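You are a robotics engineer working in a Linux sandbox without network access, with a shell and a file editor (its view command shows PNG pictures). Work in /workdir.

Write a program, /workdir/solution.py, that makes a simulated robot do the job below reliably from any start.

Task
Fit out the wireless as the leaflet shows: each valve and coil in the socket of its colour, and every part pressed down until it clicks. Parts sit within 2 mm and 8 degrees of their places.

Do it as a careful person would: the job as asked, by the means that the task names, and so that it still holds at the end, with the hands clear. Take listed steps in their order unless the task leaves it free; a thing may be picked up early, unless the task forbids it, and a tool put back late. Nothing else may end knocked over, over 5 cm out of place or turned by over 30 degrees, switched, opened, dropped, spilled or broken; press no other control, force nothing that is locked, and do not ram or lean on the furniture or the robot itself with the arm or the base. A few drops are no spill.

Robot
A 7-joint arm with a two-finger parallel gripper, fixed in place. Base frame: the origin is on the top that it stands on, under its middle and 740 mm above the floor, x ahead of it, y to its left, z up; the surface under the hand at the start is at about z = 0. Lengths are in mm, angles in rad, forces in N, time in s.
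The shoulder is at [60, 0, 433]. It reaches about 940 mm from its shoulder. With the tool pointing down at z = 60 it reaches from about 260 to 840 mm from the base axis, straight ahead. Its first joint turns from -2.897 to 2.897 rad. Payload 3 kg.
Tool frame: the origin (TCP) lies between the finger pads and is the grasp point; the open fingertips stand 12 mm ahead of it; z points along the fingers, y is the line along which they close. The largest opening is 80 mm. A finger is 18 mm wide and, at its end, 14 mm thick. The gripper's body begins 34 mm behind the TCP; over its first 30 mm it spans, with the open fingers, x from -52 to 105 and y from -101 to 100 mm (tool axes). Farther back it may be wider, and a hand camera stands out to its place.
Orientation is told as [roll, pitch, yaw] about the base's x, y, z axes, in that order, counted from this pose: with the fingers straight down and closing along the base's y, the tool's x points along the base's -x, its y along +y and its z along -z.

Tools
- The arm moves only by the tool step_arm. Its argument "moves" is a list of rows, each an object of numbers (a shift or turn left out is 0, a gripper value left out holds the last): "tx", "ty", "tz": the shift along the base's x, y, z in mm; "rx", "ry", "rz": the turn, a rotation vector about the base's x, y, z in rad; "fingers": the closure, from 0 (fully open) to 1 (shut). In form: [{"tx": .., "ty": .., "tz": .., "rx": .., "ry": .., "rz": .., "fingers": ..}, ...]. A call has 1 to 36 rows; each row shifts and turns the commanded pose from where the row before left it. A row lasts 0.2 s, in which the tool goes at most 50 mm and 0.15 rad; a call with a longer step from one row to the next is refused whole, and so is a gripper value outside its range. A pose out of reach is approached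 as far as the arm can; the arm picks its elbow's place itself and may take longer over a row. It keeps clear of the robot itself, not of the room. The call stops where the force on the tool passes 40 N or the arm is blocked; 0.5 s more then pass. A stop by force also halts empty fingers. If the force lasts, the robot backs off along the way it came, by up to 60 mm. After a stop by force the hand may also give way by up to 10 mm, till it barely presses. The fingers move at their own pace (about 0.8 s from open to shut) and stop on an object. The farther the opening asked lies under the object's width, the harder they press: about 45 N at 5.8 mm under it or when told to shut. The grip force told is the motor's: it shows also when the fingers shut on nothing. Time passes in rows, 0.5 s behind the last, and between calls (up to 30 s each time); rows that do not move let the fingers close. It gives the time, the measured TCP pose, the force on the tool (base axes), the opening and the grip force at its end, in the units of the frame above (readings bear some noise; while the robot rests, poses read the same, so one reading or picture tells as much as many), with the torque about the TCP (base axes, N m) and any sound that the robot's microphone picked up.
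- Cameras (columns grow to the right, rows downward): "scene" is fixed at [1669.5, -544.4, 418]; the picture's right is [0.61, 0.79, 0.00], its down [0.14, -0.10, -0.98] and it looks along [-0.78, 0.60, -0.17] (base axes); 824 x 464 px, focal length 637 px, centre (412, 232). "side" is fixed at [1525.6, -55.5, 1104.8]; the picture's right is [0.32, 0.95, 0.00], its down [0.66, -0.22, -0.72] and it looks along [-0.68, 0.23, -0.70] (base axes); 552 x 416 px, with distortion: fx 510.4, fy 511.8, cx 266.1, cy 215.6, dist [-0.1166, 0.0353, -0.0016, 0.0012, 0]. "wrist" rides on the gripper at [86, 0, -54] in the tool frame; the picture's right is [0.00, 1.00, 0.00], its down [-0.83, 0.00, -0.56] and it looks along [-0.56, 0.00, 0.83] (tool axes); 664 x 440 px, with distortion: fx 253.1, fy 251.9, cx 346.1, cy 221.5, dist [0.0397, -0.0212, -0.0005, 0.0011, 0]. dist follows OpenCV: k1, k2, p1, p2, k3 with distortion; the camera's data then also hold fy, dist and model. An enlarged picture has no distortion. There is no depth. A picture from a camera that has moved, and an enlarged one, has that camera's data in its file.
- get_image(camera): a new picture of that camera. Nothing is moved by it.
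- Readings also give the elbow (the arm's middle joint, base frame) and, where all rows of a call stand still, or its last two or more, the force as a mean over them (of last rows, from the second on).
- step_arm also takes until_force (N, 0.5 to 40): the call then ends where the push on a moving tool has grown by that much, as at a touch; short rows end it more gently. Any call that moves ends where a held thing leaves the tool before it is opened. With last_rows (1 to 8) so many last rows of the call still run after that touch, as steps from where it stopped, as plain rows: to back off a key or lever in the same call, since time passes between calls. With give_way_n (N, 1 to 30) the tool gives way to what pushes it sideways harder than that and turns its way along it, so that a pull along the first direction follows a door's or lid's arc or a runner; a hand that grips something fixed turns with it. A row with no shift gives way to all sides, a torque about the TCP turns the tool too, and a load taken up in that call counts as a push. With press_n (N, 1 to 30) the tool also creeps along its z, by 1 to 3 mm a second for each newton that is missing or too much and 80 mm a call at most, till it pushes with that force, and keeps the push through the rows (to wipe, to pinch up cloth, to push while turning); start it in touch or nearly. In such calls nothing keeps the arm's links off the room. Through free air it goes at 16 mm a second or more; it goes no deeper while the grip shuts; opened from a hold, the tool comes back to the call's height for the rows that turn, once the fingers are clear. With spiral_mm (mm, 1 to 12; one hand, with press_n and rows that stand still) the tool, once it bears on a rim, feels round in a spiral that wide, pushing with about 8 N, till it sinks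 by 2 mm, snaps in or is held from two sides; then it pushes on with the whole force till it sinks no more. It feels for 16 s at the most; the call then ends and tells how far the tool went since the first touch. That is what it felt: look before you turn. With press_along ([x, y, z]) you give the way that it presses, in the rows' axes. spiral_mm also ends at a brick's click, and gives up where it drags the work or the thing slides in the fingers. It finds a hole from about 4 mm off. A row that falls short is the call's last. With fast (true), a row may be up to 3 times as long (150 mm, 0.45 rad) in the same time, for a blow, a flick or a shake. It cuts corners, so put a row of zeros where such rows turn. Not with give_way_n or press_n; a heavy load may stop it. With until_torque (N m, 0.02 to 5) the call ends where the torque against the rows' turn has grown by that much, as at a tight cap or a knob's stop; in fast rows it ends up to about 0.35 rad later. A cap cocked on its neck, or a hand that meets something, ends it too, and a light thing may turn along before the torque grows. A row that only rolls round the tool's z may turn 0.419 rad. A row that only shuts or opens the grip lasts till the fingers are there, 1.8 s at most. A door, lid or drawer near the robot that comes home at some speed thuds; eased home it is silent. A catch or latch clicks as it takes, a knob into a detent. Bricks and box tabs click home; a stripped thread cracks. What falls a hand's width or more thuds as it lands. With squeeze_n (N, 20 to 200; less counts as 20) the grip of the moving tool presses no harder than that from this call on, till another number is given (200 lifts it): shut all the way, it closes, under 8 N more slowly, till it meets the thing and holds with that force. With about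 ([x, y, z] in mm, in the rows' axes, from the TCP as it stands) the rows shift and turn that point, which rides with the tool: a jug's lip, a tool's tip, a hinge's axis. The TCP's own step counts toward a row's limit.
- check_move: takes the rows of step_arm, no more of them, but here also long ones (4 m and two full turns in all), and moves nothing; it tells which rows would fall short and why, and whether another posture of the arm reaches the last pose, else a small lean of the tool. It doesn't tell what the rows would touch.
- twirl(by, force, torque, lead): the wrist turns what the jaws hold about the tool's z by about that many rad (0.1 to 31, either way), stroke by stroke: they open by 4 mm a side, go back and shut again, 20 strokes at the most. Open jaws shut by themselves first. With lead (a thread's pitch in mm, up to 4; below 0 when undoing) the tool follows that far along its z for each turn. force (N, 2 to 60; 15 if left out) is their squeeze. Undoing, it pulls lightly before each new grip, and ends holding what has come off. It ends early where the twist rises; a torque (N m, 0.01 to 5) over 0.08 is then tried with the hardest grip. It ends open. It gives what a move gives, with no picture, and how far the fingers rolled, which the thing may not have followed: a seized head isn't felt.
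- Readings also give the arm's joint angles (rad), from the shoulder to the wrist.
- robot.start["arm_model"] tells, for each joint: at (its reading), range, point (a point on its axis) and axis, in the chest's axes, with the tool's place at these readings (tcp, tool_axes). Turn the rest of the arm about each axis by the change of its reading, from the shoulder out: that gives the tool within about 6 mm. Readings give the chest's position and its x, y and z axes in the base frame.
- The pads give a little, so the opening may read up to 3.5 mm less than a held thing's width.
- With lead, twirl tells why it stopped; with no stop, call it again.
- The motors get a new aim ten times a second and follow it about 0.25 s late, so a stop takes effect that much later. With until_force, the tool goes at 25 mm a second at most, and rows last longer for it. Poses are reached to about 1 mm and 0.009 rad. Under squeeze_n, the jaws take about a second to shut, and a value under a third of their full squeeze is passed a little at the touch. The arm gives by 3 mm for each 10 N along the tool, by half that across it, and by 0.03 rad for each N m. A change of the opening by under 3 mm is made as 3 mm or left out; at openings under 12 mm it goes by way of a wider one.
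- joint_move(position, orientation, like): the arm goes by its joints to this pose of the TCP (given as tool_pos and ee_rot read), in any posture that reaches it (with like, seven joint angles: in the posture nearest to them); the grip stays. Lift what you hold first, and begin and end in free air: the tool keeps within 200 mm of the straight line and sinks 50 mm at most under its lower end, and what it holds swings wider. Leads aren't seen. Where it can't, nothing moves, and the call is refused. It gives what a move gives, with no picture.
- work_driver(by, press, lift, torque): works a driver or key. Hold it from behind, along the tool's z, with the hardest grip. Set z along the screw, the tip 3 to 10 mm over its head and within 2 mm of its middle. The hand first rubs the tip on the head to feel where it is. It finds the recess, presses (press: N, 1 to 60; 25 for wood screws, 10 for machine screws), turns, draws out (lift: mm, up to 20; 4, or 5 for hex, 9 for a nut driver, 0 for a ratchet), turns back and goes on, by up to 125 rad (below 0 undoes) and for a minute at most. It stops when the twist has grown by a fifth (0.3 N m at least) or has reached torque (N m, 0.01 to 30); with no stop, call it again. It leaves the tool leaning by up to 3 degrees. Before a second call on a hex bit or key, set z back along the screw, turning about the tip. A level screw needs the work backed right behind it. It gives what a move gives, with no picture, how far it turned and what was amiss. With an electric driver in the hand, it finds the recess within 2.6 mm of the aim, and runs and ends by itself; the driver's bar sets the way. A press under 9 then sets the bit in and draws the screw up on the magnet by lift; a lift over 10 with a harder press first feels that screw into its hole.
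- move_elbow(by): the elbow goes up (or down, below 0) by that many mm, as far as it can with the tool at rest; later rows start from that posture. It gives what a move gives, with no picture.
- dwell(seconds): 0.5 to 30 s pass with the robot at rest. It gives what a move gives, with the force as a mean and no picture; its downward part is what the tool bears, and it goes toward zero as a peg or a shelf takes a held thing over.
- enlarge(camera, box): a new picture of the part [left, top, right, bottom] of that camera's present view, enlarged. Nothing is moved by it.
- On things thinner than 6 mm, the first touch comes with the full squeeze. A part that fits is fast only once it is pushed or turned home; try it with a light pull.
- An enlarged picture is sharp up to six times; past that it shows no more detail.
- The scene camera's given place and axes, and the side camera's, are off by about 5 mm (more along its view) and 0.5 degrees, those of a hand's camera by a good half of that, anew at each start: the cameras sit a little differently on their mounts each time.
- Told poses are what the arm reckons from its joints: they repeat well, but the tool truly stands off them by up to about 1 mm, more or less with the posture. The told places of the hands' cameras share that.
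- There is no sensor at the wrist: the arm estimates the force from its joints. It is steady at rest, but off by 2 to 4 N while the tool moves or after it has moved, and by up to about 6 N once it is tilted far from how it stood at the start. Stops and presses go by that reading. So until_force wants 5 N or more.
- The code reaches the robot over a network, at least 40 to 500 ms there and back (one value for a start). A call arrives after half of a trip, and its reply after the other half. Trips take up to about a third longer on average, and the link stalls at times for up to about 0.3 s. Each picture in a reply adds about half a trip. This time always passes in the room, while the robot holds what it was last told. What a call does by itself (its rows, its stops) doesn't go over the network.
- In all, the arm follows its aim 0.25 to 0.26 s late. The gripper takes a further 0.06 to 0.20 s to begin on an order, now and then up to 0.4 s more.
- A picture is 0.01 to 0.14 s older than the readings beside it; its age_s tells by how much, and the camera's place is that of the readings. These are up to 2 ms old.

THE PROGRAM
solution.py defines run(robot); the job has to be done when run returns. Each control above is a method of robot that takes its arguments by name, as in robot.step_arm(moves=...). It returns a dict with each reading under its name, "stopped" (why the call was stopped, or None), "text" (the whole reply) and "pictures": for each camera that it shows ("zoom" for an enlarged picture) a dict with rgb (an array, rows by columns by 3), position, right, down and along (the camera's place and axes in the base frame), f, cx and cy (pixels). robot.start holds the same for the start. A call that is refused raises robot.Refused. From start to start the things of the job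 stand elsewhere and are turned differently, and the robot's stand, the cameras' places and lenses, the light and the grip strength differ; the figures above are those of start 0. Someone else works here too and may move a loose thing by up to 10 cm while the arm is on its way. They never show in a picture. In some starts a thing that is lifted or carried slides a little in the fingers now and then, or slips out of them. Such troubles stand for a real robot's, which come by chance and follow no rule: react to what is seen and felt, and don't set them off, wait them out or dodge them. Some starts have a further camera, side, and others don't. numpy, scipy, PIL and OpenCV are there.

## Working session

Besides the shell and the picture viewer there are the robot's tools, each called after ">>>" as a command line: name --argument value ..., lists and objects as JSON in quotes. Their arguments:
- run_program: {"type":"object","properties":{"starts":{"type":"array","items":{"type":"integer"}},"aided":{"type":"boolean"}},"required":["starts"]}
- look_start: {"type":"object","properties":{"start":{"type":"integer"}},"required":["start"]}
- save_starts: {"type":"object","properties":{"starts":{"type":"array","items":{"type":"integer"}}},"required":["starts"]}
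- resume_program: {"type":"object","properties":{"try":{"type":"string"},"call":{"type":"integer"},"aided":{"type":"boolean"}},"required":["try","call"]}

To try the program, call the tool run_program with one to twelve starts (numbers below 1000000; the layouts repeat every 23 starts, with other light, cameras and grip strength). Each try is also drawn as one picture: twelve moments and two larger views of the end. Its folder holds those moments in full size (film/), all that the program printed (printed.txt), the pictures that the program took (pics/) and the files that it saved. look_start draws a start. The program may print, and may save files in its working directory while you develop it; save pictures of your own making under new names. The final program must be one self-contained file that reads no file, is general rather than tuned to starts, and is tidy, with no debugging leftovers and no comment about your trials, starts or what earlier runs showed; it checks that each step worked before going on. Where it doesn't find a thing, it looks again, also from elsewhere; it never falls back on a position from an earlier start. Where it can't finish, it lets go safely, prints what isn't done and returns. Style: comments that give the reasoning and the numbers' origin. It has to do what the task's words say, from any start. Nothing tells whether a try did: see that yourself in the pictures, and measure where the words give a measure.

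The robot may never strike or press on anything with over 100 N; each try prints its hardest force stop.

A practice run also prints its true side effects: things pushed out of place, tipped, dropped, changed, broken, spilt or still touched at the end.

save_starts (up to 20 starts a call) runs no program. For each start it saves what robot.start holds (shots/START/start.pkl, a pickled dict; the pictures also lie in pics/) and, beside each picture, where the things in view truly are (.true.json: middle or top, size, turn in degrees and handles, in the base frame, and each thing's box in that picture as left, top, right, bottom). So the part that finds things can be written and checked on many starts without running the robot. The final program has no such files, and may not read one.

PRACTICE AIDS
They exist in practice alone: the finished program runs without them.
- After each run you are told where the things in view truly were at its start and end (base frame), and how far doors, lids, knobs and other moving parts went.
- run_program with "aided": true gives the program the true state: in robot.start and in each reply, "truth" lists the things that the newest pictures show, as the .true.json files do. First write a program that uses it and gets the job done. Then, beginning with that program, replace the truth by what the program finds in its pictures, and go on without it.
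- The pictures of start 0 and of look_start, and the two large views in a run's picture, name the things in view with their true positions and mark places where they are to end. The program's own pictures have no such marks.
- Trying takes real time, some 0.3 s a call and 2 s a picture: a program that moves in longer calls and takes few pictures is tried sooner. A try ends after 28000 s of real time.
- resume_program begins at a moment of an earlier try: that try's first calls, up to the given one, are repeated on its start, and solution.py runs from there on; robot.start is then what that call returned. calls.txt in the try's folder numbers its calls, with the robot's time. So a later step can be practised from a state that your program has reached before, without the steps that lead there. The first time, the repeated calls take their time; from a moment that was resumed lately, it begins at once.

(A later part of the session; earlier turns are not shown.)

```bash
cd /workdir && cat src/j_job.py | head -420
```

```text
# --------------------------------------------------------------------------
# The job
# --------------------------------------------------------------------------

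SQUEEZE = 40.0
TOUCH = 8.0             # the force's reading wanders by up to 4 N while the arm moves
PRESS_STEP = 2.2        # adds about 7 N, since the arm gives by 3 mm for each 10 N
HARDEST_PUSH = 38.0     # under the 40 N at which the robot stops and backs off
# How far above its seat a part first meets what it goes onto: the valve's top, the spindle; else its pins' length.
ENTRY = {'can': SOCKET_TOP + SHAPES['grey valve'].top - PANEL_TOP, 'knob': SPINDLE_TOP - PANEL_TOP}
# Pins find their holes from about 1.2 mm and 6 degrees off.  These are the places to try in turn: along the
# camera's line of sight, where one camera is least sure, across it, and turned by so many degrees.
PECKS = ((0, 0, 0), (1.3, 0, 0), (-1.3, 0, 0), (0, 1.2, 0), (0, -1.2, 0), (0, 0, 6), (0, 0, -6), (2.6, 0, 0),
         (-2.6, 0, 0), (1.3, 1.2, 0), (1.3, -1.2, 0), (-1.3, 1.2, 0), (-1.3, -1.2, 0), (0, 2.4, 0), (0, -2.4, 0))
FINGER_MARKS = np.array([(0, 20, 0), (0, -20, 0), (0, 0, -35)])


class Job(Lookout):

    def __init__(self, robot):
        super().__init__(Arm(robot))
        self.failed_grips = []        # tool poses at which a part could not be taken
        self.pushes = []              # where the fingers began, and the stroke
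        self.failed_holds = []        # (part, tilt of the fingers) with which it would not go in

    # ---- taking and letting go

    def take(self, name, grip, width):
        """Pick the part up with this grip."""
        arm, shape = self.arm, SHAPES[name]
        T, others = self.world.parts[name], self.world.without(name)
        self.failed_grips.append(T @ grip)        # until it proves otherwise
        # Open as wide as the neighbours allow: that forgives more.
        openings = np.minimum(width + np.array([PLAY, 10, 14, 20]), FULL_OPENING)
        costs, q = hand_costs(others, np.tile(T @ grip, (len(openings), 1, 1)), openings, arm.q)
        k = (costs - 0.05 * openings).argmin()
        before = T @ grip @ pose(p=-APPROACH * UP)
        if not np.isfinite(costs[k]):
            raise Setback(f'no room to take the {name}')
        arm.fingers(openings[k])
        arm.come(self.world, before, T @ grip, q[k])
        # A last look, since the part may have been moved while the arm was on its way.
        view = self.picture_of(carry(T, shape.hull[::5]), 12)
        seen, share = fit_edges(shape, T, [view], others, (4, 2, 1.2), (1, 1, 1, 0.03, 0.03, 0.03), pins=False)
        vote, area = Search([view], self.world, self.white).judge(name, seen)
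        dev_note('before', name, openings[k], share, vote, area, seen[:3, 3] - T[:3, 3], apart(name, T, seen), views=[view], items=[(name, seen)])  #DEV
        if share < (0.15 if vote > 0.2 else 0.35) or apart(name, T, seen) > 4:
            raise Setback(f'the {name} is not where it was')
        tool = shifted(T @ grip, (seen @ grip - T @ grip)[:3, 3])

        def give_up(why):
            arm.held, self.world = None, others.with_part(name, seen)
            arm.fingers(openings[k])
            arm.line(before, step=15)
            return Setback(f'{why} the {name}')

        arm.steer(tool @ pose(p=-12 * UP), until_force=TOUCH) or arm.steer(tool, until_force=TOUCH)
        dev_note('  at grip', *difference(tool, arm.tool), arm.force)  #DEV
        if np.linalg.norm(arm.tool[:3, 3] - tool[:3, 3]) > 3:
            raise give_up('the hand met something at')
        arm.fingers(0, squeeze_n=SQUEEZE)
        dev_note('  gripped', arm.opening, width, arm.force, arm.reply['grip_force'])  #DEV
        if abs(arm.opening + 1 - width) > 4:
            raise give_up('the fingers missed')
        arm.held, arm.grip_width, self.world = name, arm.opening, others
        self.loosen_spin(name)
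        # The pads have centred the part between them.
        arm.in_hand = inv(arm.tool) @ seen
        arm.in_hand = shifted(arm.in_hand, -carry(arm.in_hand, grip[2, 3] * UP) * [0, 1, 0])
        down = arm.aim
        if arm.line(shifted(down, 25 * UP), until_force=15) and arm.tool[2, 3] < down[2, 3] + 20:
            arm.line(down, until_force=TOUCH)
            raise give_up('something holds down')
        self.failed_grips.pop()
        arm.rise(self.world)

    def let_go(self):
        """Open the fingers as far as there is room, and draw them back off the part."""
        arm, name = self.arm, self.arm.held
        T, arm.held = arm.tool @ arm.in_hand, None
        openings = np.minimum(arm.grip_width + 1 + np.array([20, 14, 10, PLAY]), FULL_OPENING)
        gaps = np.array([self.world.gap(arm.tool, finger_points(opening)) for opening in openings])
        self.world = self.world.with_part(name, T)
        self.loosen_spin(name)
        arm.fingers(openings[np.argmax(gaps >= min(4, gaps[-1] - 0.5))])
        back = arm.aim @ pose(p=-np.array([10, 20, 30, APPROACH])[:, None] * UP)
        arm.line(back[np.argmax(np.r_[self.world.without(name).gap(back[1:], arm.moving_points()) < 1, True])], step=12)

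    # ---- putting a held part in its place

    def has_room(self, place):
        """Whether the hand, as it now holds the part, is clear of everything with the part at this place."""
        return self.world.gap(place @ inv(self.arm.in_hand), np.concatenate(
            [HAND_FINE, finger_points(self.arm.grip_width + PLAY - 1)])) > 0.5

    def still_held_well(self, place):
        """Measure the held part anew; tell whether the hand can still bring it to the place about as planned."""
        planned = carry(inv(self.arm.in_hand), HAND_COARSE)
        self.measure_held()
        change = np.linalg.norm(carry(inv(self.arm.in_hand), HAND_COARSE) - planned, axis=1).max()
        return change < 20 and self.has_room(place)

    def hover(self, place, q, height):
        """Bring the held part to this height over the place; tell whether the plan still holds."""
        tool = place @ inv(self.arm.in_hand)
        self.arm.come(self.world, shifted(tool, height * UP), tool, q)
        return self.still_held_well(place)

    def offset(self, place):
        """Where the held part's lower end is, seen from the place."""
        arm = self.arm
        return carry(arm.tool @ arm.in_hand, SHAPES[arm.held].bottom * UP) - carry(place, SHAPES[arm.held].bottom * UP)

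    def lower(self, place, entry):
        """Lower the held part onto the place till it touches, most exactly at the entry height; return the height left."""
        arm = self.arm

        def go(height):
            return arm.steer(shifted(place @ inv(arm.in_hand), height * UP), until_force=TOUCH)

        heights = [entry + extra for extra in (7, 4, 2.5) if entry + extra < self.offset(place)[2] - 1]
        if not any(go(height) for height in heights):
            for height in entry + np.array([2, 1.5, 1.2, 1]):
                if np.linalg.norm(self.offset(place)[:2]) < 0.45 or go(height):
                    break
            dev_note('  entering', self.offset(place), difference(place, arm.tool @ arm.in_hand)[1] / DEG)  #DEV
            go(-3.0)
        dev_note('  touched', self.offset(place), arm.force)  #DEV
        return self.offset(place)[2]

    def feel_in(self, place, entry, enough):
        """Lower the part till no more than enough is left; while it lands on the rim, try a little to the side.

        Return the place where it went in, or None.
        """
        arm = self.arm
        along = unit((place[:3, 3] - (arm.tool @ self.camera.mount)[:3, 3]) * [1, 1, 0])
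        for a, b, spin in PECKS:
            there = shifted(place, a * along + b * np.cross(UP, along)) @ pose(turn(2, spin * DEG))
            if spin and not (len(SHAPES[arm.held].pins) and self.has_room(there)):
                continue
            left = self.lower(there, entry)
            if left < enough:
                dev_note('in', arm.held, (a, b, spin), ((self.offset(place) * [1, 1, 0]) @ frame_along(along))[:0:-1], arm.clicked)  #DEV
                return there
            arm.line(shifted(arm.aim, (max(entry - left, 0) + 9) * UP))
            # A touch may swing the part in the fingers; and one that comes early isn't the rim's.
            if not self.still_held_well(place) or left > entry + 5:
                break
        return None

    def press(self, want):
        """Press straight down through the tool pose want until a click is heard, or as hard as is allowed.

        Under load the arm gives sideways as well, which would tilt the part by 2 degrees; so each step steers back.
        """
        arm = self.arm

        def lean_on(deeper):
            shift, twist = difference(arm.tool, want)
            stopped = arm.line(pose(Rotation.from_rotvec(0.7 * twist).as_matrix() @ arm.aim[:3, :3],
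                                    arm.aim[:3, 3] + 1.3 * shift * [1, 1, 0] - deeper * UP), pressing=True)
            dev_note('  press', arm.tool[:3, 3] - want[:3, 3], arm.force, arm.clicked, aim=arm.aim, tool=arm.tool, force=arm.force, torque=arm.reply['torque'])  #DEV
            return stopped

        for _ in range(14):
            spare = 1 - np.linalg.norm(arm.force) / HARDEST_PUSH
            if arm.clicked or spare < 0.05 or lean_on(min(PRESS_STEP, 11 * spare)):
                break
        # The click comes about 1 mm before the part sits flat.
        for _ in range(2):
            if arm.clicked and (arm.force[2] < 14 or np.linalg.norm(arm.tool[:2, 3] - want[:2, 3]) > 0.6):
                lean_on(1.5 * (arm.force[2] < 14))
        # Take the load off, or the arm springs down as the fingers open.
        arm.line(shifted(arm.tool, -0.8 * UP))

    def thumb(self, name):
        """Press on the top of a part that stands on its seat, with shut fingers."""
        arm = self.arm
        yaw, lean = grid(np.arange(0, 360, 30), (0, 20)).T * DEG
        top = carry(self.world.parts[name], SHAPES[name].top * UP)
        tools = pose(turn(2, yaw) @ turn(1, lean) @ FINGERS_DOWN, top) @ pose(p=(0, 0, -12))
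        costs, q = hand_costs(self.world.without(name), tools, np.zeros(len(tools)), arm.q)
        k = (costs + 3 * lean).argmin()
        if np.isfinite(costs[k]):
            arm.rise(self.world)
            arm.fingers(0)
            arm.come(self.world, shifted(tools[k], 14 * UP), tools[k], q[k])
            arm.line(shifted(tools[k], -3 * UP), until_force=TOUCH)
            self.press(arm.tool)
            arm.line(shifted(arm.aim, 20 * UP))
            arm.fingers(FULL_OPENING)

    def seat(self, name, place, q):
        """Put the held part on its seat and press it home; False if it has to be planned anew."""
        arm, entry = self.arm, ENTRY.get(name, PIN_LENGTH)
        if not self.hover(place, q, entry + 18):
            return False
        if name == 'can':
            # The valve leaves 7 mm all round; it is the socket that has to be met exactly.
            entry = SOCKET_TOP - PANEL_TOP
            if arm.steer(shifted(place @ inv(arm.in_hand), (entry + 18) * UP), until_force=TOUCH):
                raise Setback('the can does not go over the valve')
        arm.clicked = False
        there = self.feel_in(self.sight(CASE_MARKS, place), entry, entry - 3)
        if there is None:
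            self.failed_holds.append((name, np.arctan2(-arm.in_hand[0, 2], -arm.in_hand[2, 2]) / DEG))
            raise Setback(f'the {name} does not go in')
        # The holes have by now put the pins in their true place.
        self.press(shifted(there, self.offset(there) * [1, 1, 0]) @ inv(arm.in_hand))
        dev_note('pressed', name, arm.clicked, self.offset(there), arm.force)  #DEV
        self.let_go()
        if not arm.clicked:
            self.thumb(name)
        if not arm.clicked:
            raise Setback(f'the {name} did not click')
        self.world = self.world.with_part(name, pose(there[:3, :3], self.world.seat(name)[:3, 3]))
        self.seated.add(name)
        self.check_seats([name], [self.picture_of(carry(self.world.parts[name], SHAPES[name].hull[::5]), 10)])
        return True

    def park(self, name, onward, shun=()):
        """Set the held part down where it can be taken better; False if that has to be planned anew."""
        arm = self.arm
        found = best_parking(self.world, name, arm.in_hand, arm.grip_width + 1, onward, self.spin_known(name), shun)
        if found is None:
            raise Setback(f'no place to set the {name} down')
        place, q = found
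        dev_note('park', name, carry(inv(self.world.board), place[:3, 3]), place[:3, 2])  #DEV
        if not self.hover(place, q, 25):
            return False
        if abs(place[2, 3] - RACK_TOP) < 3 and place[2, 2] > 0.99:
            place = self.sight(RACK_MARKS, place)
            x = place[:3, :3].T @ (arm.tool @ arm.in_hand)[:3, 0]
            if self.feel_in(place @ pose(turn(2, np.arctan2(x[1], x[0]))), PIN_LENGTH, 2.5) is None:
                raise Setback(f'the {name} does not go into the rack')
            arm.line(shifted(arm.tool, -0.3 * UP))
            self.let_go()
        else:
            arm.line(shifted(place @ inv(arm.in_hand), 12 * UP), until_force=TOUCH)
            self.set_down()
        return True

    def set_down(self):
        """Lower the held part gently onto whatever is under it, and let go."""
        arm = self.arm
        self.spins.pop(arm.held, None)
        lowest = carry(arm.tool, arm.moving_points())[:, 2].min()
        arm.line(shifted(arm.aim, -(lowest + 5) * UP), until_force=6)
        arm.line(shifted(arm.tool, -0.3 * UP))
        self.let_go()

    # ---- choosing what to do

    def push(self, name, start, q, stroke):
        """Slide the part along with shut fingers, a stretch at a time."""
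        arm = self.arm
        dev_note('push', name, carry(inv(self.world.board), start[:3, 3]), stroke @ self.world.board[:3, :3])  #DEV
        stroke = stroke * min(1, 130 / np.linalg.norm(stroke))
        self.pushes.append((start[:3, 3], stroke))
        arm.fingers(0)
        arm.come(self.world, start, shifted(start, stroke), q)
        begin = arm.tool[:3, 3]
        arm.line(shifted(start, stroke), until_force=12)
        gone = arm.tool[:3, 3] - begin
        dev_note('pushed', np.linalg.norm(gone), arm.force)  #DEV
        self.world = self.world.with_part(name, shifted(self.world.parts[name], gone - 6 * unit(gone)))
        self.spins.pop(name, None)
        arm.line(shifted(arm.tool, -4 * unit(stroke)))
        arm.rise(self.world.without(name))

    def at_its_turn(self, name):
        """The world as it will be when the part's turn comes, if the others of its step go first."""
        step = next(k for k, names in enumerate(STEPS) if name in names)
        earlier = [n for names in STEPS[:step + 1] for n in names if n != name and n not in self.seated]
        return World(self.world.case, {**{n: self.world.seat(n) for n in earlier},
                                       **{n: T for n, T in self.world.parts.items() if n in self.seated or n == name}})

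    def choose_grip(self, name, to_seat):
        """The best grip on a loose part, its width, and the onward costs of all grips; what has failed costs more."""
        grips = grips_of(name)
        future = self.world if to_seat else self.at_its_turn(name)
        seat = seat_costs(future, name)
        for tilt in (tilt for part, tilt in self.failed_holds if part == name):
            seat = seat + 4 * np.exp(-((grips.tilt[:, None] - tilt) / 12) ** 2)
        onward = onward_costs(future.without(name), name, seat)
        costs = onward if self.spin_known(name) else any_spin(name, onward)
        marks = carry(self.world.parts[name] @ grips.tools, FINGER_MARKS)
        for failed in self.failed_grips:
            unlike = np.linalg.norm(marks - carry(failed, FINGER_MARKS), axis=-1).max(-1)
            costs = costs + 6 * np.exp(-(unlike / 25) ** 2)
        cost, grip, width = best_grip(self.world, name, costs)
        dev_note('grip', name, cost, dev_grip(inv(grip)), width)  #DEV
        if not np.isfinite(cost):
            raise Setback(f'no grip on the {name}')
        return grip, width, onward

    def move(self, name, to_seat, shun=()):
        """One pick and place: onto the seat if that is wanted and the grip allows it, else to a better place."""
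        arm = self.arm
        grip, width, onward = self.choose_grip(name, to_seat)
        self.take(name, grip, width)
        to_seat &= self.measure_held()
        for _ in range(5):
            places = self.world.seat(name) @ symmetric_turns(name)
            costs, q = placing_costs(self.world, name, arm.in_hand, arm.grip_width + 1, places, arm.q)
            dev_note('  seat costs', costs.min())  #DEV
            if to_seat and np.isfinite(costs.min()):
                done = self.seat(name, places[costs.argmin()], q[costs.argmin()])
            else:
                done = self.park(name, onward, shun)
            arm.rise(self.world)
            if done:
                return
        raise Setback(f'the {name} keeps sliding in the fingers')

    def advance(self, name, to_seat):
        """Do the next thing toward getting the part seated, or only out into the open."""
        self.arm.fingers(FULL_OPENING)
        self.inspect(name)
        if can_take(self.world, name):
            return self.move(name, to_seat)
        other, push = way_to_free(self.world, name, self.loose, self.pushes)
        if other != name:
            self.inspect(other)
            other, push = way_to_free(self.world, name, self.loose, self.pushes)
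        if push:
            self.push(other, *push)
        else:
            self.move(other, False, [self.world.parts[name][:3, 3]])

    def recover(self):
        """After a setback: set down what is held, and get the hand into free air."""
        arm = self.arm
        if not self.world:
            return
        for _ in range(4):
            with contextlib.suppress(Setback, arm.robot.Refused, ValueError):
                arm.rise(self.world)
                if not arm.held:
                    arm.rise(self.room)
                    return arm.fingers(FULL_OPENING)
                self.measure_held()
                self.park(arm.held, np.zeros(grips_of(arm.held).cost.shape))
        with contextlib.suppress(Setback, arm.robot.Refused):
            if arm.held:
                self.set_down()
            arm.rise(self.world)

    @property
    def waiting(self):
        return [name for step in STEPS for name in step if name not in self.seated]

    def next_step(self):
        """Work on the part whose turn it is; False if that isn't to be found."""
        due = [name for name in next(step for step in STEPS if self.waiting[0] in step)
               if name in self.loose]
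        if not due:
            return False
        # A part that the seated ones would hem in has to come out while there is still room.
        hemmed = [name for name in self.waiting if name in self.loose and name != due[0]
                  and not np.isfinite(best_grip(self.at_its_turn(name), name)[0])]
        dev_note('== next', due[0], hemmed)  #DEV
        self.advance(*((hemmed[0], False) if hemmed else (due[0], True)))
        return True

    def last_look(self):
        """Look the finished wireless over from the front and the back, which also leaves the hand well clear."""
        middle = carry(self.world.case, 100 * UP)
        views = [self.overview(middle, np.arctan2(*side * self.world.case[1::-1, 1])) for side in (1, -1)]
        self.check_seats(self.seated - {'grey valve'}, views)        # that one is under the can

    def work(self):
        in_vain = setbacks = 0
        for _ in range(90):
            try:
                if not self.world:
                    self.survey(self.find_case())
                if not self.waiting:
                    return self.last_look()
                # A part that isn't seen may be hidden by another: go on as far as possible, and then look again.
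                missing, left = len(self.missing), len(self.waiting)
                if missing and in_vain < 1 or not self.next_step():
                    self.survey()
                    in_vain = in_vain + 1 if len(self.missing) >= missing else 0
                if in_vain > 3:
                    return print('Not found:', ', '.join(self.missing))
                setbacks *= len(self.waiting) == left
            # A ValueError is what a fit makes of a picture that shows nothing of use.
            except (Setback, self.arm.robot.Refused, ValueError) as setback:
                print('Setback:', setback)
                dev_setback()  #DEV
                self.recover()
                in_vain, setbacks = 0, setbacks + 1
                if setbacks > 14:
                    return print('Too many setbacks with one part.')


def run(robot):
    job = Job(robot)
    try:
        job.work()
    finally:
        if job.waiting:
            job.recover()
        print('Not fitted: ' + ', '.join(job.waiting) if job.waiting else 'All parts are seated and have clicked.')
```

```bash
cd /workdir && cat src/d_motion.py
```

```text
# --------------------------------------------------------------------------
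# Moving
# --------------------------------------------------------------------------

class Setback(Exception):
    """A step didn't work; the job goes on from a fresh look."""


class Dropped(Setback):
    """The part has left the fingers."""


FULL_OPENING = 80.0
ARM_MARGIN = 12.0
LEAST_ARM_GAP = 4.0     # where there is no other way; the balls that stand for the arm are on the large side
FREE_AIR = 24.0         # long moves begin and end at least this far from everything
WIDE_BERTH = 60.0       # the same for joint moves, whose path is not known exactly
CARRY_STEP = 14.0       # 70 mm/s: a round part that slips out at a brisker pace rolls off the table
HAND_CORNERS = grid((-50, 105), (-100, 100), (-150, 0))


def crowding(world, q, margin=ARM_MARGIN):
    """A cost for postures in which the arm is nearer to something than the margin."""
    gap = world.arm_gap(q)
    return np.where(gap > LEAST_ARM_GAP, 1.5 * np.maximum(margin - gap, 0), np.inf)


def as_row(shift, twist):
    return dict(zip(('tx', 'ty', 'tz', 'rx', 'ry', 'rz'), np.r_[shift, twist].tolist()))


def round_the_column(a, b, t, bulge=0.0):
    """Points at the shares t (n, 1) of the way from a to b, which bends round the robot's own column."""
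    points, arc = a + t * (b - a), np.sin(np.pi * t)
    out = points[:, :2] - SHOULDER[:2]
    radius = np.linalg.norm(out, axis=1, keepdims=True)
    least = np.minimum(380, radius[0] + t * (radius[-1] - radius[0]) + 0.25 * np.linalg.norm(b - a) * arc)
    points[:, :2] = SHOULDER[:2] + unit(out) * (np.maximum(radius, least) + bulge * arc)
    return points


def reach(world, tools, near=None, margin=ARM_MARGIN):
    """For each tool pose, the cost of the handiest free posture (infinite if there is none), and that posture."""
    costs, best = np.full(len(tools), np.inf), np.zeros((len(tools), 7))
    q, which = postures(tools, 0.12)
    cost = awkwardness(q) + (0 if near is None else 0.25 * np.linalg.norm(q - near, axis=1))
    order = np.lexsort((cost, which))
    order = order[cost[order] < 8]
    rank = np.arange(len(order)) - np.searchsorted(which[order], which[order])
    for k in (0, 2, 5, 9, 14):
        trial = order[(rank == k) & (cost[order] < costs[which[order]] - 0.3)]
        if len(trial):
            total = cost[trial] + clumsiness(q[trial]) + crowding(world, q[trial], margin)
            better = total < costs[which[trial]]
            costs[which[trial[better]]], best[which[trial[better]]] = total[better], q[trial[better]]
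    return costs, best


class Arm:
    """The robot's calls, with the commanded pose and what the hand holds kept track of."""

    def __init__(self, robot):
        self.robot = robot
        self.clicked = False
        self.held = None          # the name of the part in the fingers
        self.in_hand = None       # its pose in the tool frame
        self.grip_width = None
        self.note(robot.start)
        self.aim = self.tool
        self.lag = np.zeros(6)    # by how much the commanded pose has lately led the measured one

    def note(self, reply):
        self.reply = reply
        self.tool = pose(Rotation.from_euler('xyz', reply['ee_rot']).as_matrix() @ FINGERS_DOWN, reply['tool_pos'])
        self.q = np.array(reply['joint angles'], float)
        self.force = np.array(reply['wrist_force'], float)
        self.opening = reply['gripper_width']
        self.listen(reply)

    def listen(self, reply):
        self.clicked |= any(sound in str(reply.get('heard')) for sound in ('snap', 'click'))

    def check_hold(self):
        """The fingers are told to shut, so they close further as soon as the part slides or goes."""
        if self.held and (self.opening < self.grip_width - 2 or self.reply['grip_force'] < 8):
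            self.fingers(0)
            self.grip_width = self.opening
            if self.opening < 2.5:
                name, self.held = self.held, None
                raise Dropped(f'the {name} left the fingers')

    def line(self, T, step=30.0, pressing=False, **options):
        """Go straight to T at step mm a row; tell whether the call was stopped on the way."""
        shift, twist = difference(self.aim, T)
        count = int(max(1, np.ceil(np.linalg.norm(shift) / step), np.ceil(np.linalg.norm(twist) / 0.03)))
        count = min(count, 36)
        start = self.aim
        self.note(self.robot.step_arm(moves=[as_row(shift / count, twist / count)] * count, **options))
        stopped = bool(self.reply['stopped'])
        self.aim = T
        if stopped:
            # A touch leaves the commanded pose on the line, as far along as the tool got.
            part = (self.tool[:3, 3] - start[:3, 3]) @ shift / max(shift @ shift, 1e-9)
            self.aim = pose(Rotation.from_rotvec(np.clip(part, 0, 1) * twist).as_matrix() @ start[:3, :3],
                            start[:3, 3] + part * shift)
        if np.linalg.norm(self.aim[:3, 3] - self.tool[:3, 3]) > 4 and np.linalg.norm(self.force) < 6 and not pressing:
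            self.aim, stopped = self.tool, True      # the rows fell short
        self.check_hold()
        return stopped

    def steer(self, T, **options):
        """Like line, but allowing for the joints' friction, which leaves the tool up to 1 mm off its aim."""
        stopped = self.line(pose(Rotation.from_rotvec(self.lag[3:]).as_matrix() @ T[:3, :3], T[:3, 3] + self.lag[:3]),
                            **options)
        if not stopped:
            self.lag += 0.6 * (np.concatenate(difference(self.tool, self.aim)) - self.lag)
        return stopped

    def fingers(self, opening, **options):
        self.note(self.robot.step_arm(moves=[{'fingers': float(np.clip(1 - opening / FULL_OPENING, 0, 1))}], **options))

    def moving_points(self, body=HAND_COARSE):
        """The hand with what it holds, in the tool frame."""
        load = [carry(self.in_hand, SHAPES[self.held].hull)] if self.held else []
        return np.concatenate([body, finger_points(self.opening)[::3]] + load)

    @property
    def load(self):
        """A few points on what is held, in the tool frame."""
        return carry(self.in_hand, SHAPES[self.held].hull[::8]) if self.held else NO_PINS

    def in_rows(self, path):
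        """The path of tool poses, cut evenly into steps that are fit to be rows."""
        def steps(points):
            return np.linalg.norm(np.diff(carry(path, points), axis=0), axis=-1).max(-1, initial=0)

        turns = Rotation.from_matrix(path[:, :3, :3])
        effort = np.max([steps(HAND_CORNERS) / 32, (turns[1:] * turns[:-1].inv()).magnitude() / 0.12,
                         steps(self.load.mean(0, keepdims=True) if self.held else NO_PINS) / CARRY_STEP], 0)
        done = np.r_[0, np.cumsum(effort + 1e-6)]
        at = spaced(0, done[-1], 1)
        return pose(Slerp(done, turns)(at).as_matrix(), np.stack([np.interp(at, done, x) for x in path[:, :3, 3].T], 1))

    def course(self, world, goal, inner=None):
        """Rows that lead clear of everything to the tool pose of the posture goal, or None.

        The way is as low as things allow, so that what is carried has not far to fall.  In straight moves the
        arm picks its posture itself; that has to be about as good as the goal, or as what the goal leads to
        at the pose inner.
        """
        points, ends = self.moving_points(), np.stack([self.aim, links(goal)[-1]])
        middle = pose(p=self.load.mean(0) if self.held else np.zeros(3))
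        (a, b), twist = (ends @ middle)[:, :3, 3], difference(*ends)[1]
        t = np.linspace(0, 1, int((np.linalg.norm(b - a) + 200 * np.abs(goal - self.q).max()) / 25) + 3)[:, None]
        lifts = np.arange(0, 330, 12.0)

        def margins(gaps, most):
            """The ends may be nearer to things than is kept on the way."""
            away = np.arange(len(gaps))
            return np.minimum(most, np.minimum(gaps[0] + away, gaps[-1] + away[::-1])) - 2

        def handiness(q):
            q = q[None] if inner is None else follow(q[None], inner)
            return np.inf if np.isnan(q).any() else (awkwardness(q) + clumsiness(q) + crowding(world, q))[0]

        # The tool turns the shortest way, or else as it would if all joints went evenly.
        turnings = (Rotation.from_rotvec(t * twist).as_matrix() @ ends[0, :3, :3],
                    links(self.q + t * (goal - self.q))[-1][:, :3, :3])
        for (bulge, extra), R in itertools.product(((0, 0), (0, 70), (90, 30), (90, 150)), turnings):
            path = pose(R, round_the_column(a, b, t, bulge)) @ inv(middle)
            path[0] = self.aim
            gaps = world.gap(path, points)
            margin = margins(gaps, 20)
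            low = gaps < margin
            free = world.gap(shifted(path[low, None], lifts[:, None] * UP), points) > margin[low, None]
            if not free[:, -1].all():
                continue
            lift = extra * np.sqrt(np.sin(np.pi * t[:, 0]).clip(0))
            lift[low] = np.maximum(lift[low], lifts[len(lifts) - free[:, ::-1].argmin(1)])
            for _ in range(len(t) ** 2):        # like a string drawn taut over the obstacles
                lift[1:-1] = np.maximum(lift[1:-1], (lift[:-2] + lift[2:]) / 2)
            rows = self.in_rows(shifted(path, lift[:, None] * UP))
            q = trace(self.q, rows)
            if q is None or not handiness(q[-1]) < max(handiness(goal), 1) + 1:
                continue
            gaps, arm_gaps = world.gap(rows, points), world.arm_gap(q, self.load)
            if ((gaps > margins(gaps, 12) - 1) & (arm_gaps > margins(arm_gaps, 20))).all():
                return rows
        return None

    def arrive(self, T):
        """Make sure that a long move has ended at T."""
        arrived = np.linalg.norm(T[:3, 3] - self.tool[:3, 3]) < 5
        self.aim, self.lag = T if arrived else self.tool, np.zeros(6)
        self.check_hold()
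        if not arrived:
            raise Setback(f'a move was stopped ({self.reply["stopped"]})')

    def glide(self, rows):
        for first in range(0, len(rows) - 1, 36):
            some = rows[first:first + 37]
            self.note(self.robot.step_arm(moves=[as_row(*difference(A, B)) for A, B in zip(some, some[1:])]))
            self.arrive(some[-1])

    def route(self, world, goal):
        """Postures for joint moves that lead to the goal well clear of everything, or None.

        The joints go evenly from here to there, corrected so that the tool keeps to an arch over the table.
        """
        points = self.moving_points()

        def gaps(q):
            return np.minimum(world.gap(links(q)[-1], points), world.arm_gap(q, self.load))

        def arch(a, b, lift):
            t = np.linspace(0, 1, int(np.abs(b - a).max() / 0.7) + 2 + (lift > 0) * 2)[:, None]
            q = a + t * (b - a)
            want = round_the_column(*links(np.stack([a, b]))[-1][:, :3, 3], t)
            want += lift * np.sqrt(np.sin(np.pi * t).clip(0)) * UP
            for _ in range(15):
                room = np.sqrt(np.clip(np.minimum(q - JOINT_LOW, JOINT_HIGH - q), 0, 0.5))
                J = jacobian(q)[:, :3] * room[:, None]
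                error = (want - links(q)[-1][:, :3, 3])[..., None] / 1000
                move = np.swapaxes(J, 1, 2) @ np.linalg.solve(J @ np.swapaxes(J, 1, 2) + 2e-3 * np.eye(3), error)
                q[1:-1] = np.clip(q + (move[..., 0] * room).clip(-0.15, 0.15), JOINT_LOW + 0.1, JOINT_HIGH - 0.1)[1:-1]
            return q

        def clear(path):
            fine = np.concatenate([np.linspace(a, b, int(np.abs(b - a).max() / 0.05) + 3)[:-1]
                                   for a, b in zip(path, path[1:])] + [path[-1:]])
            gap = gaps(fine)
            return (gap > min(35, gap[0] - 1, gap[-1] - 1)).all() and np.abs(np.diff(path, axis=0)).max() < 1.1

        for lift in (0, 50, 110, 180, 260):
            path = arch(self.q, goal, lift)
            if clear(path):
                return path
        draw = np.random.default_rng(0)
        for _ in range(60):
            via = np.clip((self.q + goal) / 2 + draw.normal(0, 0.6, 7), JOINT_LOW + 0.2, JOINT_HIGH - 0.2)
            if gaps(via[None])[0] > 35:
                path = np.concatenate([arch(self.q, via, 40), arch(via, goal, 40)[1:]])
                if clear(path):
                    return path
        return None

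    def swing(self, world, goal):
        """Change over to the posture goal by joint moves, out in the open."""
        path = self.route(world, goal)
        if path is None:
            raise Setback('no free way for the arm')
        for q in path[1:]:
            T = links(q)[-1]
            try:
                self.note(self.robot.joint_move(
                    position=T[:3, 3].tolist(), like=q.tolist(),
                    orientation=Rotation.from_matrix(T[:3, :3] @ FINGERS_DOWN).as_euler('xyz').tolist()))
            except self.robot.Refused as refusal:
                dev_note('refused', self.q, q, self.tool[:3, 3], T[:3, 3], T[:3, 2], path=path)  #DEV
                raise Setback(f'a move was refused ({refusal})') from None
            self.arrive(T)

    def escape(self, world, T, q):
        """Tool poses that lead from T out into the open, and the posture there.

        This is a best-first search over small shifts and turns, since the way out from between the
        robot's own column and the case may be a winding one.
        """
        points = self.moving_points()
        shifts = 22 * unit(grid(*[(-1, 0, 1)] * 3))
        turns = np.concatenate([turn(axis, (-0.13, 0.13)) for axis in range(3)])
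        seen, queue, least = set(), [], None
        ways, tools, q = [[T]], T[None], q[None]
        for _ in range(120):
            # The room for the hand and for the arm in mm, and for the joints in hundredths of a rad.
            gaps = np.stack([world.gap(tools, points, within=WIDE_BERTH), world.arm_gap(q, self.load),
                             100 * np.minimum(q - JOINT_LOW, JOINT_HIGH - q).min(1)], 1)
            least = np.minimum(gaps[0] - 1, 12) if least is None else least
            lack = (np.maximum((WIDE_BERTH, 30, 15) - gaps, 0).sum(1) + 10 * np.maximum(clumsiness(q).clip(0, 4) - 1, 0)
                    + 0.3 * np.maximum(340 - np.linalg.norm((tools[:, :3, 3] - SHOULDER)[:, :2], axis=1), 0))
            for k in np.flatnonzero((gaps > least).all(1)):
                queue.append((lack[k] + 2 * len(ways[k]) - 0.05 * tools[k, 2, 3], lack[k], ways[k] + [tools[k]], q[k]))
            queue.sort(key=lambda entry: entry[0])
            for _, wanting, way, posture in queue:
                if wanting < 1:
                    return np.array(way), posture
            steps = []
            while queue and len(steps) < 100:
                _, _, way, posture = queue.pop(0)
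                for step in [*shifted(way[-1], shifts), *pose(turns @ way[-1][:3, :3], way[-1][:3, 3])]:
                    cell = tuple(np.r_[step[:3, 3] / 16, step[:3, :3].ravel() / 0.1].round())
                    if cell not in seen:
                        seen.add(cell)
                        steps.append((way, step, posture))
            if not steps:
                break
            ways, tools, q = zip(*steps)
            before, q = q, follow(np.array(q), np.array(tools), 5)
            able = np.flatnonzero(np.abs(q - before).max(1) < 0.25)
            ways, tools, q = [ways[k] for k in able], np.array(tools)[able], q[able]
        raise Setback('no way out into the open')

    def travel(self, world, goal, inner=None):
        """Go through free air to the tool pose of the posture goal, by straight moves if they will do."""
        rows = self.course(world, goal, inner)
        if rows is None:
            dev_note('  escape', self.held, self.q, goal, goal=goal, inner=inner, level=world.level)  #DEV
            self.glide(self.in_rows(self.escape(world, self.aim, self.q)[0]))
            rows = self.course(world, goal, inner)
        if rows is None:
            dev_note('  swing', self.held, self.q, goal, goal=goal, inner=inner, level=world.level)  #DEV
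            way, posture = self.escape(world, links(goal)[-1], goal)
            self.swing(world, posture)
            rows = self.in_rows(np.concatenate([[self.aim], way[-2::-1]]))
            if trace(self.q, rows) is None:
                raise Setback('the arm came to an unfit posture')
        self.glide(rows)

    def way_out(self, world, T, q):
        """The nearest pose in free air that a straight move from T leads to, and the posture there."""
        points, options = self.moving_points(), []
        lengths = np.arange(0, 250, 8.0)
        outward = unit((T[:3, 3] - SHOULDER) * [1, 1, 0])
        for k, way in enumerate((UP, unit(2 * UP - T[:3, 2]), unit(UP - T[:3, 2]), -T[:3, 2], unit(2 * UP + outward))):
            path = shifted(T, lengths[:, None] * way)
            there = follow(np.tile(q, (len(path), 1)), path)
            count = np.r_[np.isnan(there).any(1), True].argmax()
            if count:
                gap = np.minimum(world.gap(path[:count], points), world.arm_gap(there[:count]) + 8)
                # Beside the robot's own column there may be no more room however high the hand goes.
                end = np.argmax(gap > min(FREE_AIR, gap.max() - 1))
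                squeeze = np.maximum(min(gap[0], 4) - gap[:end + 1].min(), 0)
                options.append((squeeze + 0.5 * k + 0.3 * max(FREE_AIR - gap[end], 0), path[end], there[end]))
        if not options:
            raise Setback('no straight way out')
        return min(options, key=lambda option: option[0])[1:]

    def come(self, world, T, inner, q):
        """Go to the pose T among things, through free air first and then feeling its way.

        From there the arm has to get on to the pose inner, which the posture q suits.
        """
        outside, posture = self.way_out(world, T, follow(q[None], T)[0])
        self.travel(world, posture, inner)
        if np.linalg.norm(outside[:3, 3] - T[:3, 3]) > 1 and self.line(T, until_force=10):
            self.line(outside)
            raise Setback('the hand met something on its way in')

    def rise(self, world):
        """Get out into free air."""
        outside = self.way_out(world, self.aim, self.q)[0]
        if np.linalg.norm(outside[:3, 3] - self.aim[:3, 3]) > 1:
            self.line(outside, step=10 if self.held else 20)
```

```bash
cd /workdir && cat src/i_look.py; cat dev.py
```

```text
# --------------------------------------------------------------------------
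# Looking round
# --------------------------------------------------------------------------

# Parts with the plainest colours are looked for first; they then no longer mislead the search for the others.
SEARCH_ORDER = ('red valve', 'blue coil', 'green coil', 'gold valve', 'can', 'grey valve', 'knob', 'aerial')
SURE_SPIN = 6.0         # a lead in the pins' score that clutter behind them doesn't bring about
TALLEST = 160.0         # the aerial in its stand
SURVEY_SPOTS = (((-200, -20), (-200, -230), (200, -230), (200, -20)),
                ((0, -150), (-380, -250), (-380, 150), (0, 230), (380, 0), (380, -250)))


def middle_of(name, T):
    return carry(T, SHAPES[name].middle)


def apart(name, A, B):
    """How far the part's axis has moved, at the end where that is more."""
    ends = np.outer([SHAPES[name].bottom, SHAPES[name].top], UP)
    return np.linalg.norm(carry(A, ends) - carry(B, ends), axis=1).max()


def plausible(vote, share):
    """A part that is really there gets a vote of about 2 for its colours, and half of its outline lies on edges."""
    return vote + 4 * share > 1.6


def box_round(point, half):
    return point + grid(*[(-half, half)] * 3)


class Lookout:
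    """Keeps the picture of the world up to date."""

    def __init__(self, arm):
        self.arm, self.camera = arm, Camera(arm)
        self.world = self.white = None
        self.seated = set()
        self.spins = {}               # for a part whose pins have been seen, the evidence for each of the SPINS
        self.surveys = 0

    @property
    def missing(self):
        return [name for name in SEARCH_ORDER if name not in self.world.parts and name != self.arm.held]

    @property
    def loose(self):
        return [name for name in SEARCH_ORDER if name in self.world.parts and name not in self.seated]

    @property
    def room(self):
        """The world to move in: while a part is missing, it may stand anywhere."""
        return World(self.world.case, self.world.parts, TALLEST - 25 if self.missing else 0.0)

    def forget(self, name):
        self.world = self.world.without(name)
        self.seated.discard(name)
        self.spins.pop(name, None)

    def spin_known(self, name):
        return name in self.spins and best_spin(SHAPES[name], self.spins[name])[1] > SURE_SPIN

    def weigh_spin(self, name, T, views):
        """Add these views to the evidence of how the pins are turned; return the pose turned to suit it."""
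        shape, others = SHAPES[name], self.world.without(name)
        scores = self.spins.get(name, 0) + sum(find_spin(shape, T, view, others) for view in views)
        dev_note('  spin', name, *best_spin(shape, scores - self.spins.get(name, 0)), 'all', *best_spin(shape, scores))  #DEV
        best = best_spin(shape, scores)[0]
        self.spins[name] = np.roll(scores, -best)
        return T @ pose(turn(2, SPINS[best]))

    def loosen_spin(self, name):
        """Closing or opening fingers may roll the part by a few degrees."""
        known = self.spin_known(name)
        self.spins.pop(name, None)
        if known:
            period = 2 * np.pi / len(SHAPES[name].pins)
            self.spins[name] = 1.5 * SURE_SPIN * np.exp(-0.5 * (((SPINS + period / 2) % period - period / 2) / (7 * DEG)) ** 2)

    def find_case(self):
        """Sweep the table from high up till the case shows, then measure it and the camera's mounting error."""
        unknown = World(pose(p=(5000, 0, 0)), level=280.0)
        ahead = np.arctan2(self.arm.tool[1, 3], self.arm.tool[0, 3])
        for (radius, lean), swing in itertools.product(((450, 20), (520, 5), (380, 35)), (0, 0.8, -0.8, 1.6, -1.6)):
            T = pose(turn(2, ahead + swing)) @ pose(turn(1, lean * DEG) @ FINGERS_DOWN, (radius, 0, 420))
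            cost, q = reach(unknown, T[None], self.arm.q)
            if np.isfinite(cost[0]):
                self.arm.travel(unknown, q[0])
                case = spot_case(self.camera.shoot())
                if case is not None:
                    break
        else:
            raise Setback('the case is not to be seen')
        middle, corners = carry(case, SOCKET_TOP * UP), carry(case, grid((-135, 140), (-75, 75), [SOCKET_TOP]))
        views = []
        for azimuth, lean in ((0, 5), (0, 40), (90, 35), (-90, 35)):
            azimuths, leans = grid(azimuth + np.array([0, -20, 20, -45, 45]), (lean, 0.7 * lean)).T * DEG
            self.camera.aim(World(case, level=TALLEST - 25), middle,
                            from_above(azimuths + np.arctan2(-middle[1], -middle[0]), leans), (270, 320),
                            0.1 * np.arange(len(leans)))
            views.append(self.camera.shoot(corners))
        for _ in range(2):
            case, self.camera.correction, count = fit_case(views, case)
            for view in views:
                view.camera = view.told @ self.camera.correction
        if count < 12:
            raise Setback('the sockets are not plainly seen')
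        self.world, self.white = World(case), grey_socket_colour(views, case)
        dev_note('case', case[:3, 3], count, case=case, white=self.white, correction=self.camera.correction)  #DEV
        return views

    def overview(self, spot, azimuth):
        """A wide picture of the table round the spot, taken a little aslant so that standing parts show their sides."""
        azimuths, leans = grid(np.arange(0, 360, 30), (22, 12, 32, 3)).T * DEG
        costs = 1 - np.cos(azimuths - azimuth) + np.abs(leans - 22 * DEG) * 6
        self.camera.aim(self.room, spot, from_above(azimuths, leans), (400, 360, 440), costs, self.world.board[:3, 0])
        return self.camera.shoot(spot + grid((-310, 310), (-200, 200), [0]) @ self.world.board[:3, :3].T)

    def survey(self, views=()):
        """Look for the missing parts: round the board first, then over the whole table; each time from a new side."""
        side = np.arctan2(*-self.world.board[1::-1, 1]) + self.surveys * 100 * DEG
        self.surveys += 1
        on_case = [] if views else [(CASE_ON_BOARD[:2, 3], side + k) for k in (np.pi / 2, -np.pi / 2)]
        views = list(views)
        for more, spots in zip((on_case, []), SURVEY_SPOTS):
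            for (x, y), azimuth in more + [(spot, side) for spot in spots]:
                with contextlib.suppress(Setback):
                    views.append(self.overview(carry(self.world.board, (x, y, 20)), azimuth))
            # What is found is looked at from close by.  If it isn't there, those pictures keep it from being found again.
            for _ in range(2 * bool(views)):
                found = self.search(views)
                for name in found:
                    with contextlib.suppress(Setback):
                        close = self.close_ups(name)
                        views += [] if self.measure(name, close) else close
                if set(found) <= set(self.loose):
                    break
            if not self.missing:
                return

    def search(self, views):
        """Look in these views for the missing parts and for any that are no longer where they were; list those found."""
        search = Search(views, self.world, self.white)
        for name in self.loose:
            vote, area = search.judge(name, self.world.parts[name])
            if area > 8 and vote < 0.4:
                self.forget(name)
                search.remove(name)
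        region = carry(self.world.board, grid(spaced(-580, 580, 7), spaced(-410, 355, 7), (22, 38, 60, 92, 116)))
        height = World(self.world.case).distance(region, within=65.0)
        region = region[(height > 8) & ((height < 45) | (region[:, 2] < 70))]
        names = self.missing
        for name in names:
            search.place(name, search.find(name, region)[0])
        for name in names:
            T, vote, area = search.find(name, region, search.world.parts[name])
            T, share = fit_edges(SHAPES[name], T, views, search.world.without(name), (6, 4, 2), pins=False)
            dev_note('search', name, vote, area, share, views=views, items=[(name, T)])  #DEV
            if area > 8 and plausible(vote, share):
                search.place(name, T)
                self.world = self.world.with_part(name, T)
            else:
                search.remove(name)
        return [name for name in names if name in self.loose]

    def close_ups(self, name):
        """Two pictures of the part: from both its ends if it lies, else from two sides."""
        T, shape, views = self.world.parts[name], SHAPES[name], []
        target = middle_of(name, T)
        azimuths, leans = grid(np.arange(0, 360, 20), (48, 36, 24, 10)).T * DEG
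        directions = from_above(azimuths, leans)
        marks = carry(T, np.outer(np.linspace(shape.bottom, shape.top, 5), UP))
        sight = marks[:, None] + directions[:, None, None] * spaced(20, 200, 10)[:, None]
        hidden = (self.world.without(name).distance(sight, within=5.0).min(-1) < 3).mean(-1)
        for end in (1, -1):
            if abs(T[2, 2]) < 0.7:
                costs = 4 * (1 - end * directions @ T[:3, 2])
            else:
                costs = 4 * (1 - np.sin(leans)) + sum(4 * (directions[:, :2] @ unit(v.eye - target)[:2]) ** 2 for v in views)
            # Two pictures from nearly one place would leave the distance open.
            costs += sum(30 * (directions @ unit(view.eye - target) > np.cos(25 * DEG)) for view in views)
            self.camera.aim(self.room, target, directions, (220, 270, 330), costs + 6 * hidden)
            views.append(self.camera.shoot(box_round(target, 62)))
        return views

    def measure(self, name, views):
        """Find a loose part's exact pose in its close-ups; if it isn't there, it is missing.  Tell whether it is there."""
        search, bare = Search(views, self.world, self.white), World(self.world.case)
        old = self.world.parts[name]
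        region = carry(old, SHAPES[name].key[1] * UP) + grid(*[spaced(-42, 42, 6)] * 2, spaced(-18, 27, 9))
        region = region[bare.distance(region) > 6]
        T, share = self.refit(name, search.find(name, region, old)[0] if len(region) else old, old, views)
        vote, area = search.judge(name, T)
        dev_note('inspect', name, vote, area, share, apart(name, T, old), views=views, items=[(name, T)])  #DEV
        sunk = bare.gap(T, SHAPES[name].hull) < -15       # more than a seated part takes in of a socket or the spindle
        if share < 0.22 or area < 6 or sunk or not plausible(vote, share):
            self.forget(name)
            return False
        if apart(name, T, old) > 4:
            self.spins.pop(name, None)
        if SHAPES[name].hides_spin and T[2, 2] < 0.9:
            T = self.weigh_spin(name, T, views)
        self.world = self.world.with_part(name, T)
        return True

    def inspect(self, name, neighbours=True):
        """Measure a loose part from close by, and then those of its neighbours that seem to have moved."""
        views = self.close_ups(name)
        if not self.measure(name, views):
            raise Setback(f'the {name} is not where it was')
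        search = Search(views, self.world, self.white)
        for other in self.loose if neighbours else ():
            old = self.world.parts[other]
            vote, area = search.judge(other, old)
            if other != name and area > 12:
                T, share = fit_edges(SHAPES[other], old, views, self.world.without(other), (3, 1.5),
                                     (1, 1, 1, 0.03, 0.03, 0.03), pins=False)
                dev_note('  beside', other, vote, area, share, apart(other, T, old), views=views, items=[(other, T)])  #DEV
                if vote < 0.5 and share < 0.2 or apart(other, T, old) > 4:
                    self.inspect(other, False)

    def refit(self, name, T, old, views):
        """The best of the edge fits that start from the new pose and from the old one, with the old spin."""
        shape, others = SHAPES[name], self.world.without(name)

        def best(starts):
            return max((fit_edges(shape, start, views, others, (5, 3, 1.5), pins=False) for start in starts),
                       key=lambda fit: fit[1])

        found = best([T, old])
        if found[1] < 0.42:
            # A good fit has about half of its points on edges.  Try round about, and standing upright as well.
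            middle = pose(p=shape.middle)
            nudges = small_motion(np.random.default_rng(0).normal(0, 1, (8, 6)) * (4, 4, 4, 0.15, 0.15, 0.15))
            x, y, z = middle_of(name, T) - shape.middle
            levels = sorted((0, BOARD_TOP, RACK_TOP, PANEL_TOP), key=lambda level: abs(level - z))[:2]
            starts = list(T @ middle @ nudges @ inv(middle)) + [pose(p=(x, y, level)) for level in levels]
            found = max(found, best(starts), key=lambda fit: fit[1])
        x = found[0][:3, :3].T @ old[:3, 0]
        return found[0] @ pose(turn(2, 0 if shape.bars else np.arctan2(x[1], x[0]))), found[1]

    def picture_of(self, points, border):
        return self.camera.shoot(box_round(points[:, None], border).reshape(-1, 3))

    def measure_held(self):
        """Fit the held part's pose in the fingers; tell whether it is seen well enough to be seated."""
        arm, name = self.arm, self.arm.held
        shape, old = SHAPES[name], arm.tool @ arm.in_hand
        whole = self.picture_of(carry(old, shape.hull[::5]), 6)

        def fit(start, windows):
            """The pose, its share, and the length of outline on edges beyond the 15 % that chance puts there."""
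            T, share = fit_edges(shape, start, [whole], self.world, windows, (2, 2, 3, 0.1, 0.1, 0.1), pins=False)
            return T, share, (share - 0.15) * (~visible_outline(shape, T, whole, self.world, 1.5)[2]).sum() * 1.5

        T, share, length = fit(old, (2, 1))
        # The part may have swung about the pads' common axis, or slid along its own.  That is believed
        # only if it fits clearly better, since an edge of the background may line up with the part's.
        slips = grid(np.arange(-30, 31, 15) * DEG, (-10, 0, 10)) if share < 0.35 else [(0, 0)]
        slid = max((fit(arm.tool @ pose(turn(1, swing)) @ arm.in_hand @ pose(p=slide * UP), (6, 4, 2, 1))
                    for swing, slide in slips), key=lambda found: found[2])
        T, share = slid[:2] if slid[2] > 1.15 * length + 5 else (T, share)
        if share < 0.15:
            dev_note('held NOT SEEN', name, share, views=[whole], items=[(name, T)])  #DEV
            return False
        foot = self.picture_of(carry(T, shape.hull[shape.hull[:, 2] < 22]), 3)
        pins_show = visible_outline(shape, T, foot, self.world, 1.5)[2].sum() > 8
        if shape.hides_spin and pins_show:
            T = self.weigh_spin(name, T, [foot])
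        T = fit_edges(shape, T, [whole, foot], self.world, (1.2, 0.8), (1, 1, 1, 0.03, 0.03, 0.05),
                      pins=self.spin_known(name))[0]
        dev_note('held', name, share, pins_show, apart(name, T, old), dev_grip(inv(arm.tool) @ T), views=[whole, foot], items=[(name, T)])  #DEV
        arm.in_hand = inv(whole.tool) @ T
        return pins_show or not shape.hides_spin

    def sight(self, marks, place):
        """The place as the camera sees it from here, which takes out the error of the arm's reckoning."""
        view = self.camera.shoot(box_round(place[:3, 3], 50))
        world = self.world.with_part(self.arm.held, view.tool @ self.arm.in_hand) if self.arm.held else self.world
        case, share = fit_edges(marks, self.world.case, [view], world, (3, 1.5, 1), (0.8, 0.8, 0.8, 0.002, 0.002, 0.002),
                                pivot=carry(inv(self.world.case), place[:3, 3]))
        seen = carry(case @ inv(self.world.case), place[:3, 3])
        dev_note('sight', share, seen - place[:3, 3], views=[view], items=[('case' if marks is CASE_MARKS else 'rack', case)])  #DEV
        return pose(place[:3, :3], seen) if share > 0.15 else place

    def off_seat(self, name, views):
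        """Whether the views show the seat without the part, or the part a good way off it."""
        seat = self.world.parts[name]
        T, share = fit_edges(SHAPES[name], seat, views, self.world.without(name), (4, 2, 1),
                             (1, 1, 2, 0.03, 0.03, 0.03), pins=False)
        vote, area = Search(views, self.world, self.white).judge(name, seat)
        dev_note('check', name, share, vote, area, middle_of(name, T) - middle_of(name, seat), views=views, items=[(name, T)])  #DEV
        gone = area > 8 and vote < 0.2 and share < 0.15
        return gone or share > 0.3 and np.linalg.norm(middle_of(name, T) - middle_of(name, seat)) > 4

    def check_seats(self, names, views):
        """Make sure that these parts stand on their seats; one that doesn't, also from close by, is loose again."""
        for name in names:
            if self.off_seat(name, views) and self.off_seat(name, self.close_ups(name)):
                self.seated.discard(name)
                raise Setback(f'the {name} is not on its seat')


import pickle, time, traceback
DEV = {'views': [], 'notes': [], 'arm': None, 'setbacks': 0}
np.set_printoptions(suppress=True, precision=2, linewidth=200)


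def dev_view(view, arm, reply):
    view.index = len(DEV['views'])
    d = dict(view.__dict__); d['rgb'] = cv2.imencode('.png', view.rgb.astype(np.uint8))[1]
    d['truth'] = reply.get('truth'); d['q'] = arm.q
    DEV['views'].append(d); DEV['arm'] = arm


def dev_grip(in_hand):
    G = inv(in_hand); z = G[:3, 2]
    return 'h%.0f a%.0f t%.0f' % (G[2, 3], np.arctan2(-G[2, 0], -z[2]) / DEG, np.arctan2(G[1, 1], G[0, 1]) / DEG)


def dev_note(*what, views=(), **more):
    def f(x):
        return '%.2f' % x if isinstance(x, (float, np.floating)) else str(x)
    text = ' '.join(map(f, what))
    t = DEV['arm'].reply['time_s'] if DEV['arm'] else 0
    line = '%d t%.0f %s %s' % (len(DEV['notes']), t, text, ['v%d' % v.index for v in views][-2:] if views else '')
    job = DEV.get('job')
    DEV['notes'].append(dict(more, line=line, views=[v.index for v in views], parts=dict(job.world.parts) if job and job.world else {},
                             seated=set(job.seated) if job else set(), q=job.arm.q if job else None, in_hand=job.arm.in_hand if job else None))


def dev_setback():
    DEV['setbacks'] += 1
    dev_note('!! SETBACK', traceback.format_exc().strip().splitlines()[-1])
    if DEV['setbacks'] > DEV_MAX_SETBACKS:
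        raise RuntimeError('too many setbacks')


DEV_MAX_SETBACKS = 8
_run = run
_init = Job.__init__


def _dev_init(self, robot):
    _init(self, robot); DEV['job'] = self


Job.__init__ = _dev_init


def run(robot):
    t0 = time.time()
    try:
        _run(robot)
    except Exception:
        dev_note('!! CRASH', traceback.format_exc()[-900:])
        print(traceback.format_exc()[-200:])
    job = DEV['job']
    print('seated', len(job.seated), 'setbacks', DEV['setbacks'], 'sim %.0f real %.0f cpu %.0f' % (job.arm.reply['time_s'], time.time() - t0, time.process_time()), 'views', len(DEV['views']))
    open('notes.txt', 'w').write('\n'.join(n['line'] for n in DEV['notes']) + '\n')
    pickle.dump({'views': DEV['views'], 'notes': DEV['notes']}, open('log.pkl', 'wb'))


_note = Arm.note


def _dev_reply(self, reply):
    _note(self, reply)
    if reply.get('stopped') and 'as much as was asked' not in str(reply['stopped']) and DEV['arm']:
        import re
        kind = re.sub(r'[-0-9.]+', '', str(reply['stopped']))
        DEV.setdefault('stops', []).append(kind)
        if DEV['stops'].count(kind) < 3 or '40' in str(reply['stopped']):
            dev_note('  stopped', str(reply['stopped'])[:150], traceback.extract_stack()[-3].name, traceback.extract_stack()[-4].name)


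Arm.note = _dev_reply
```

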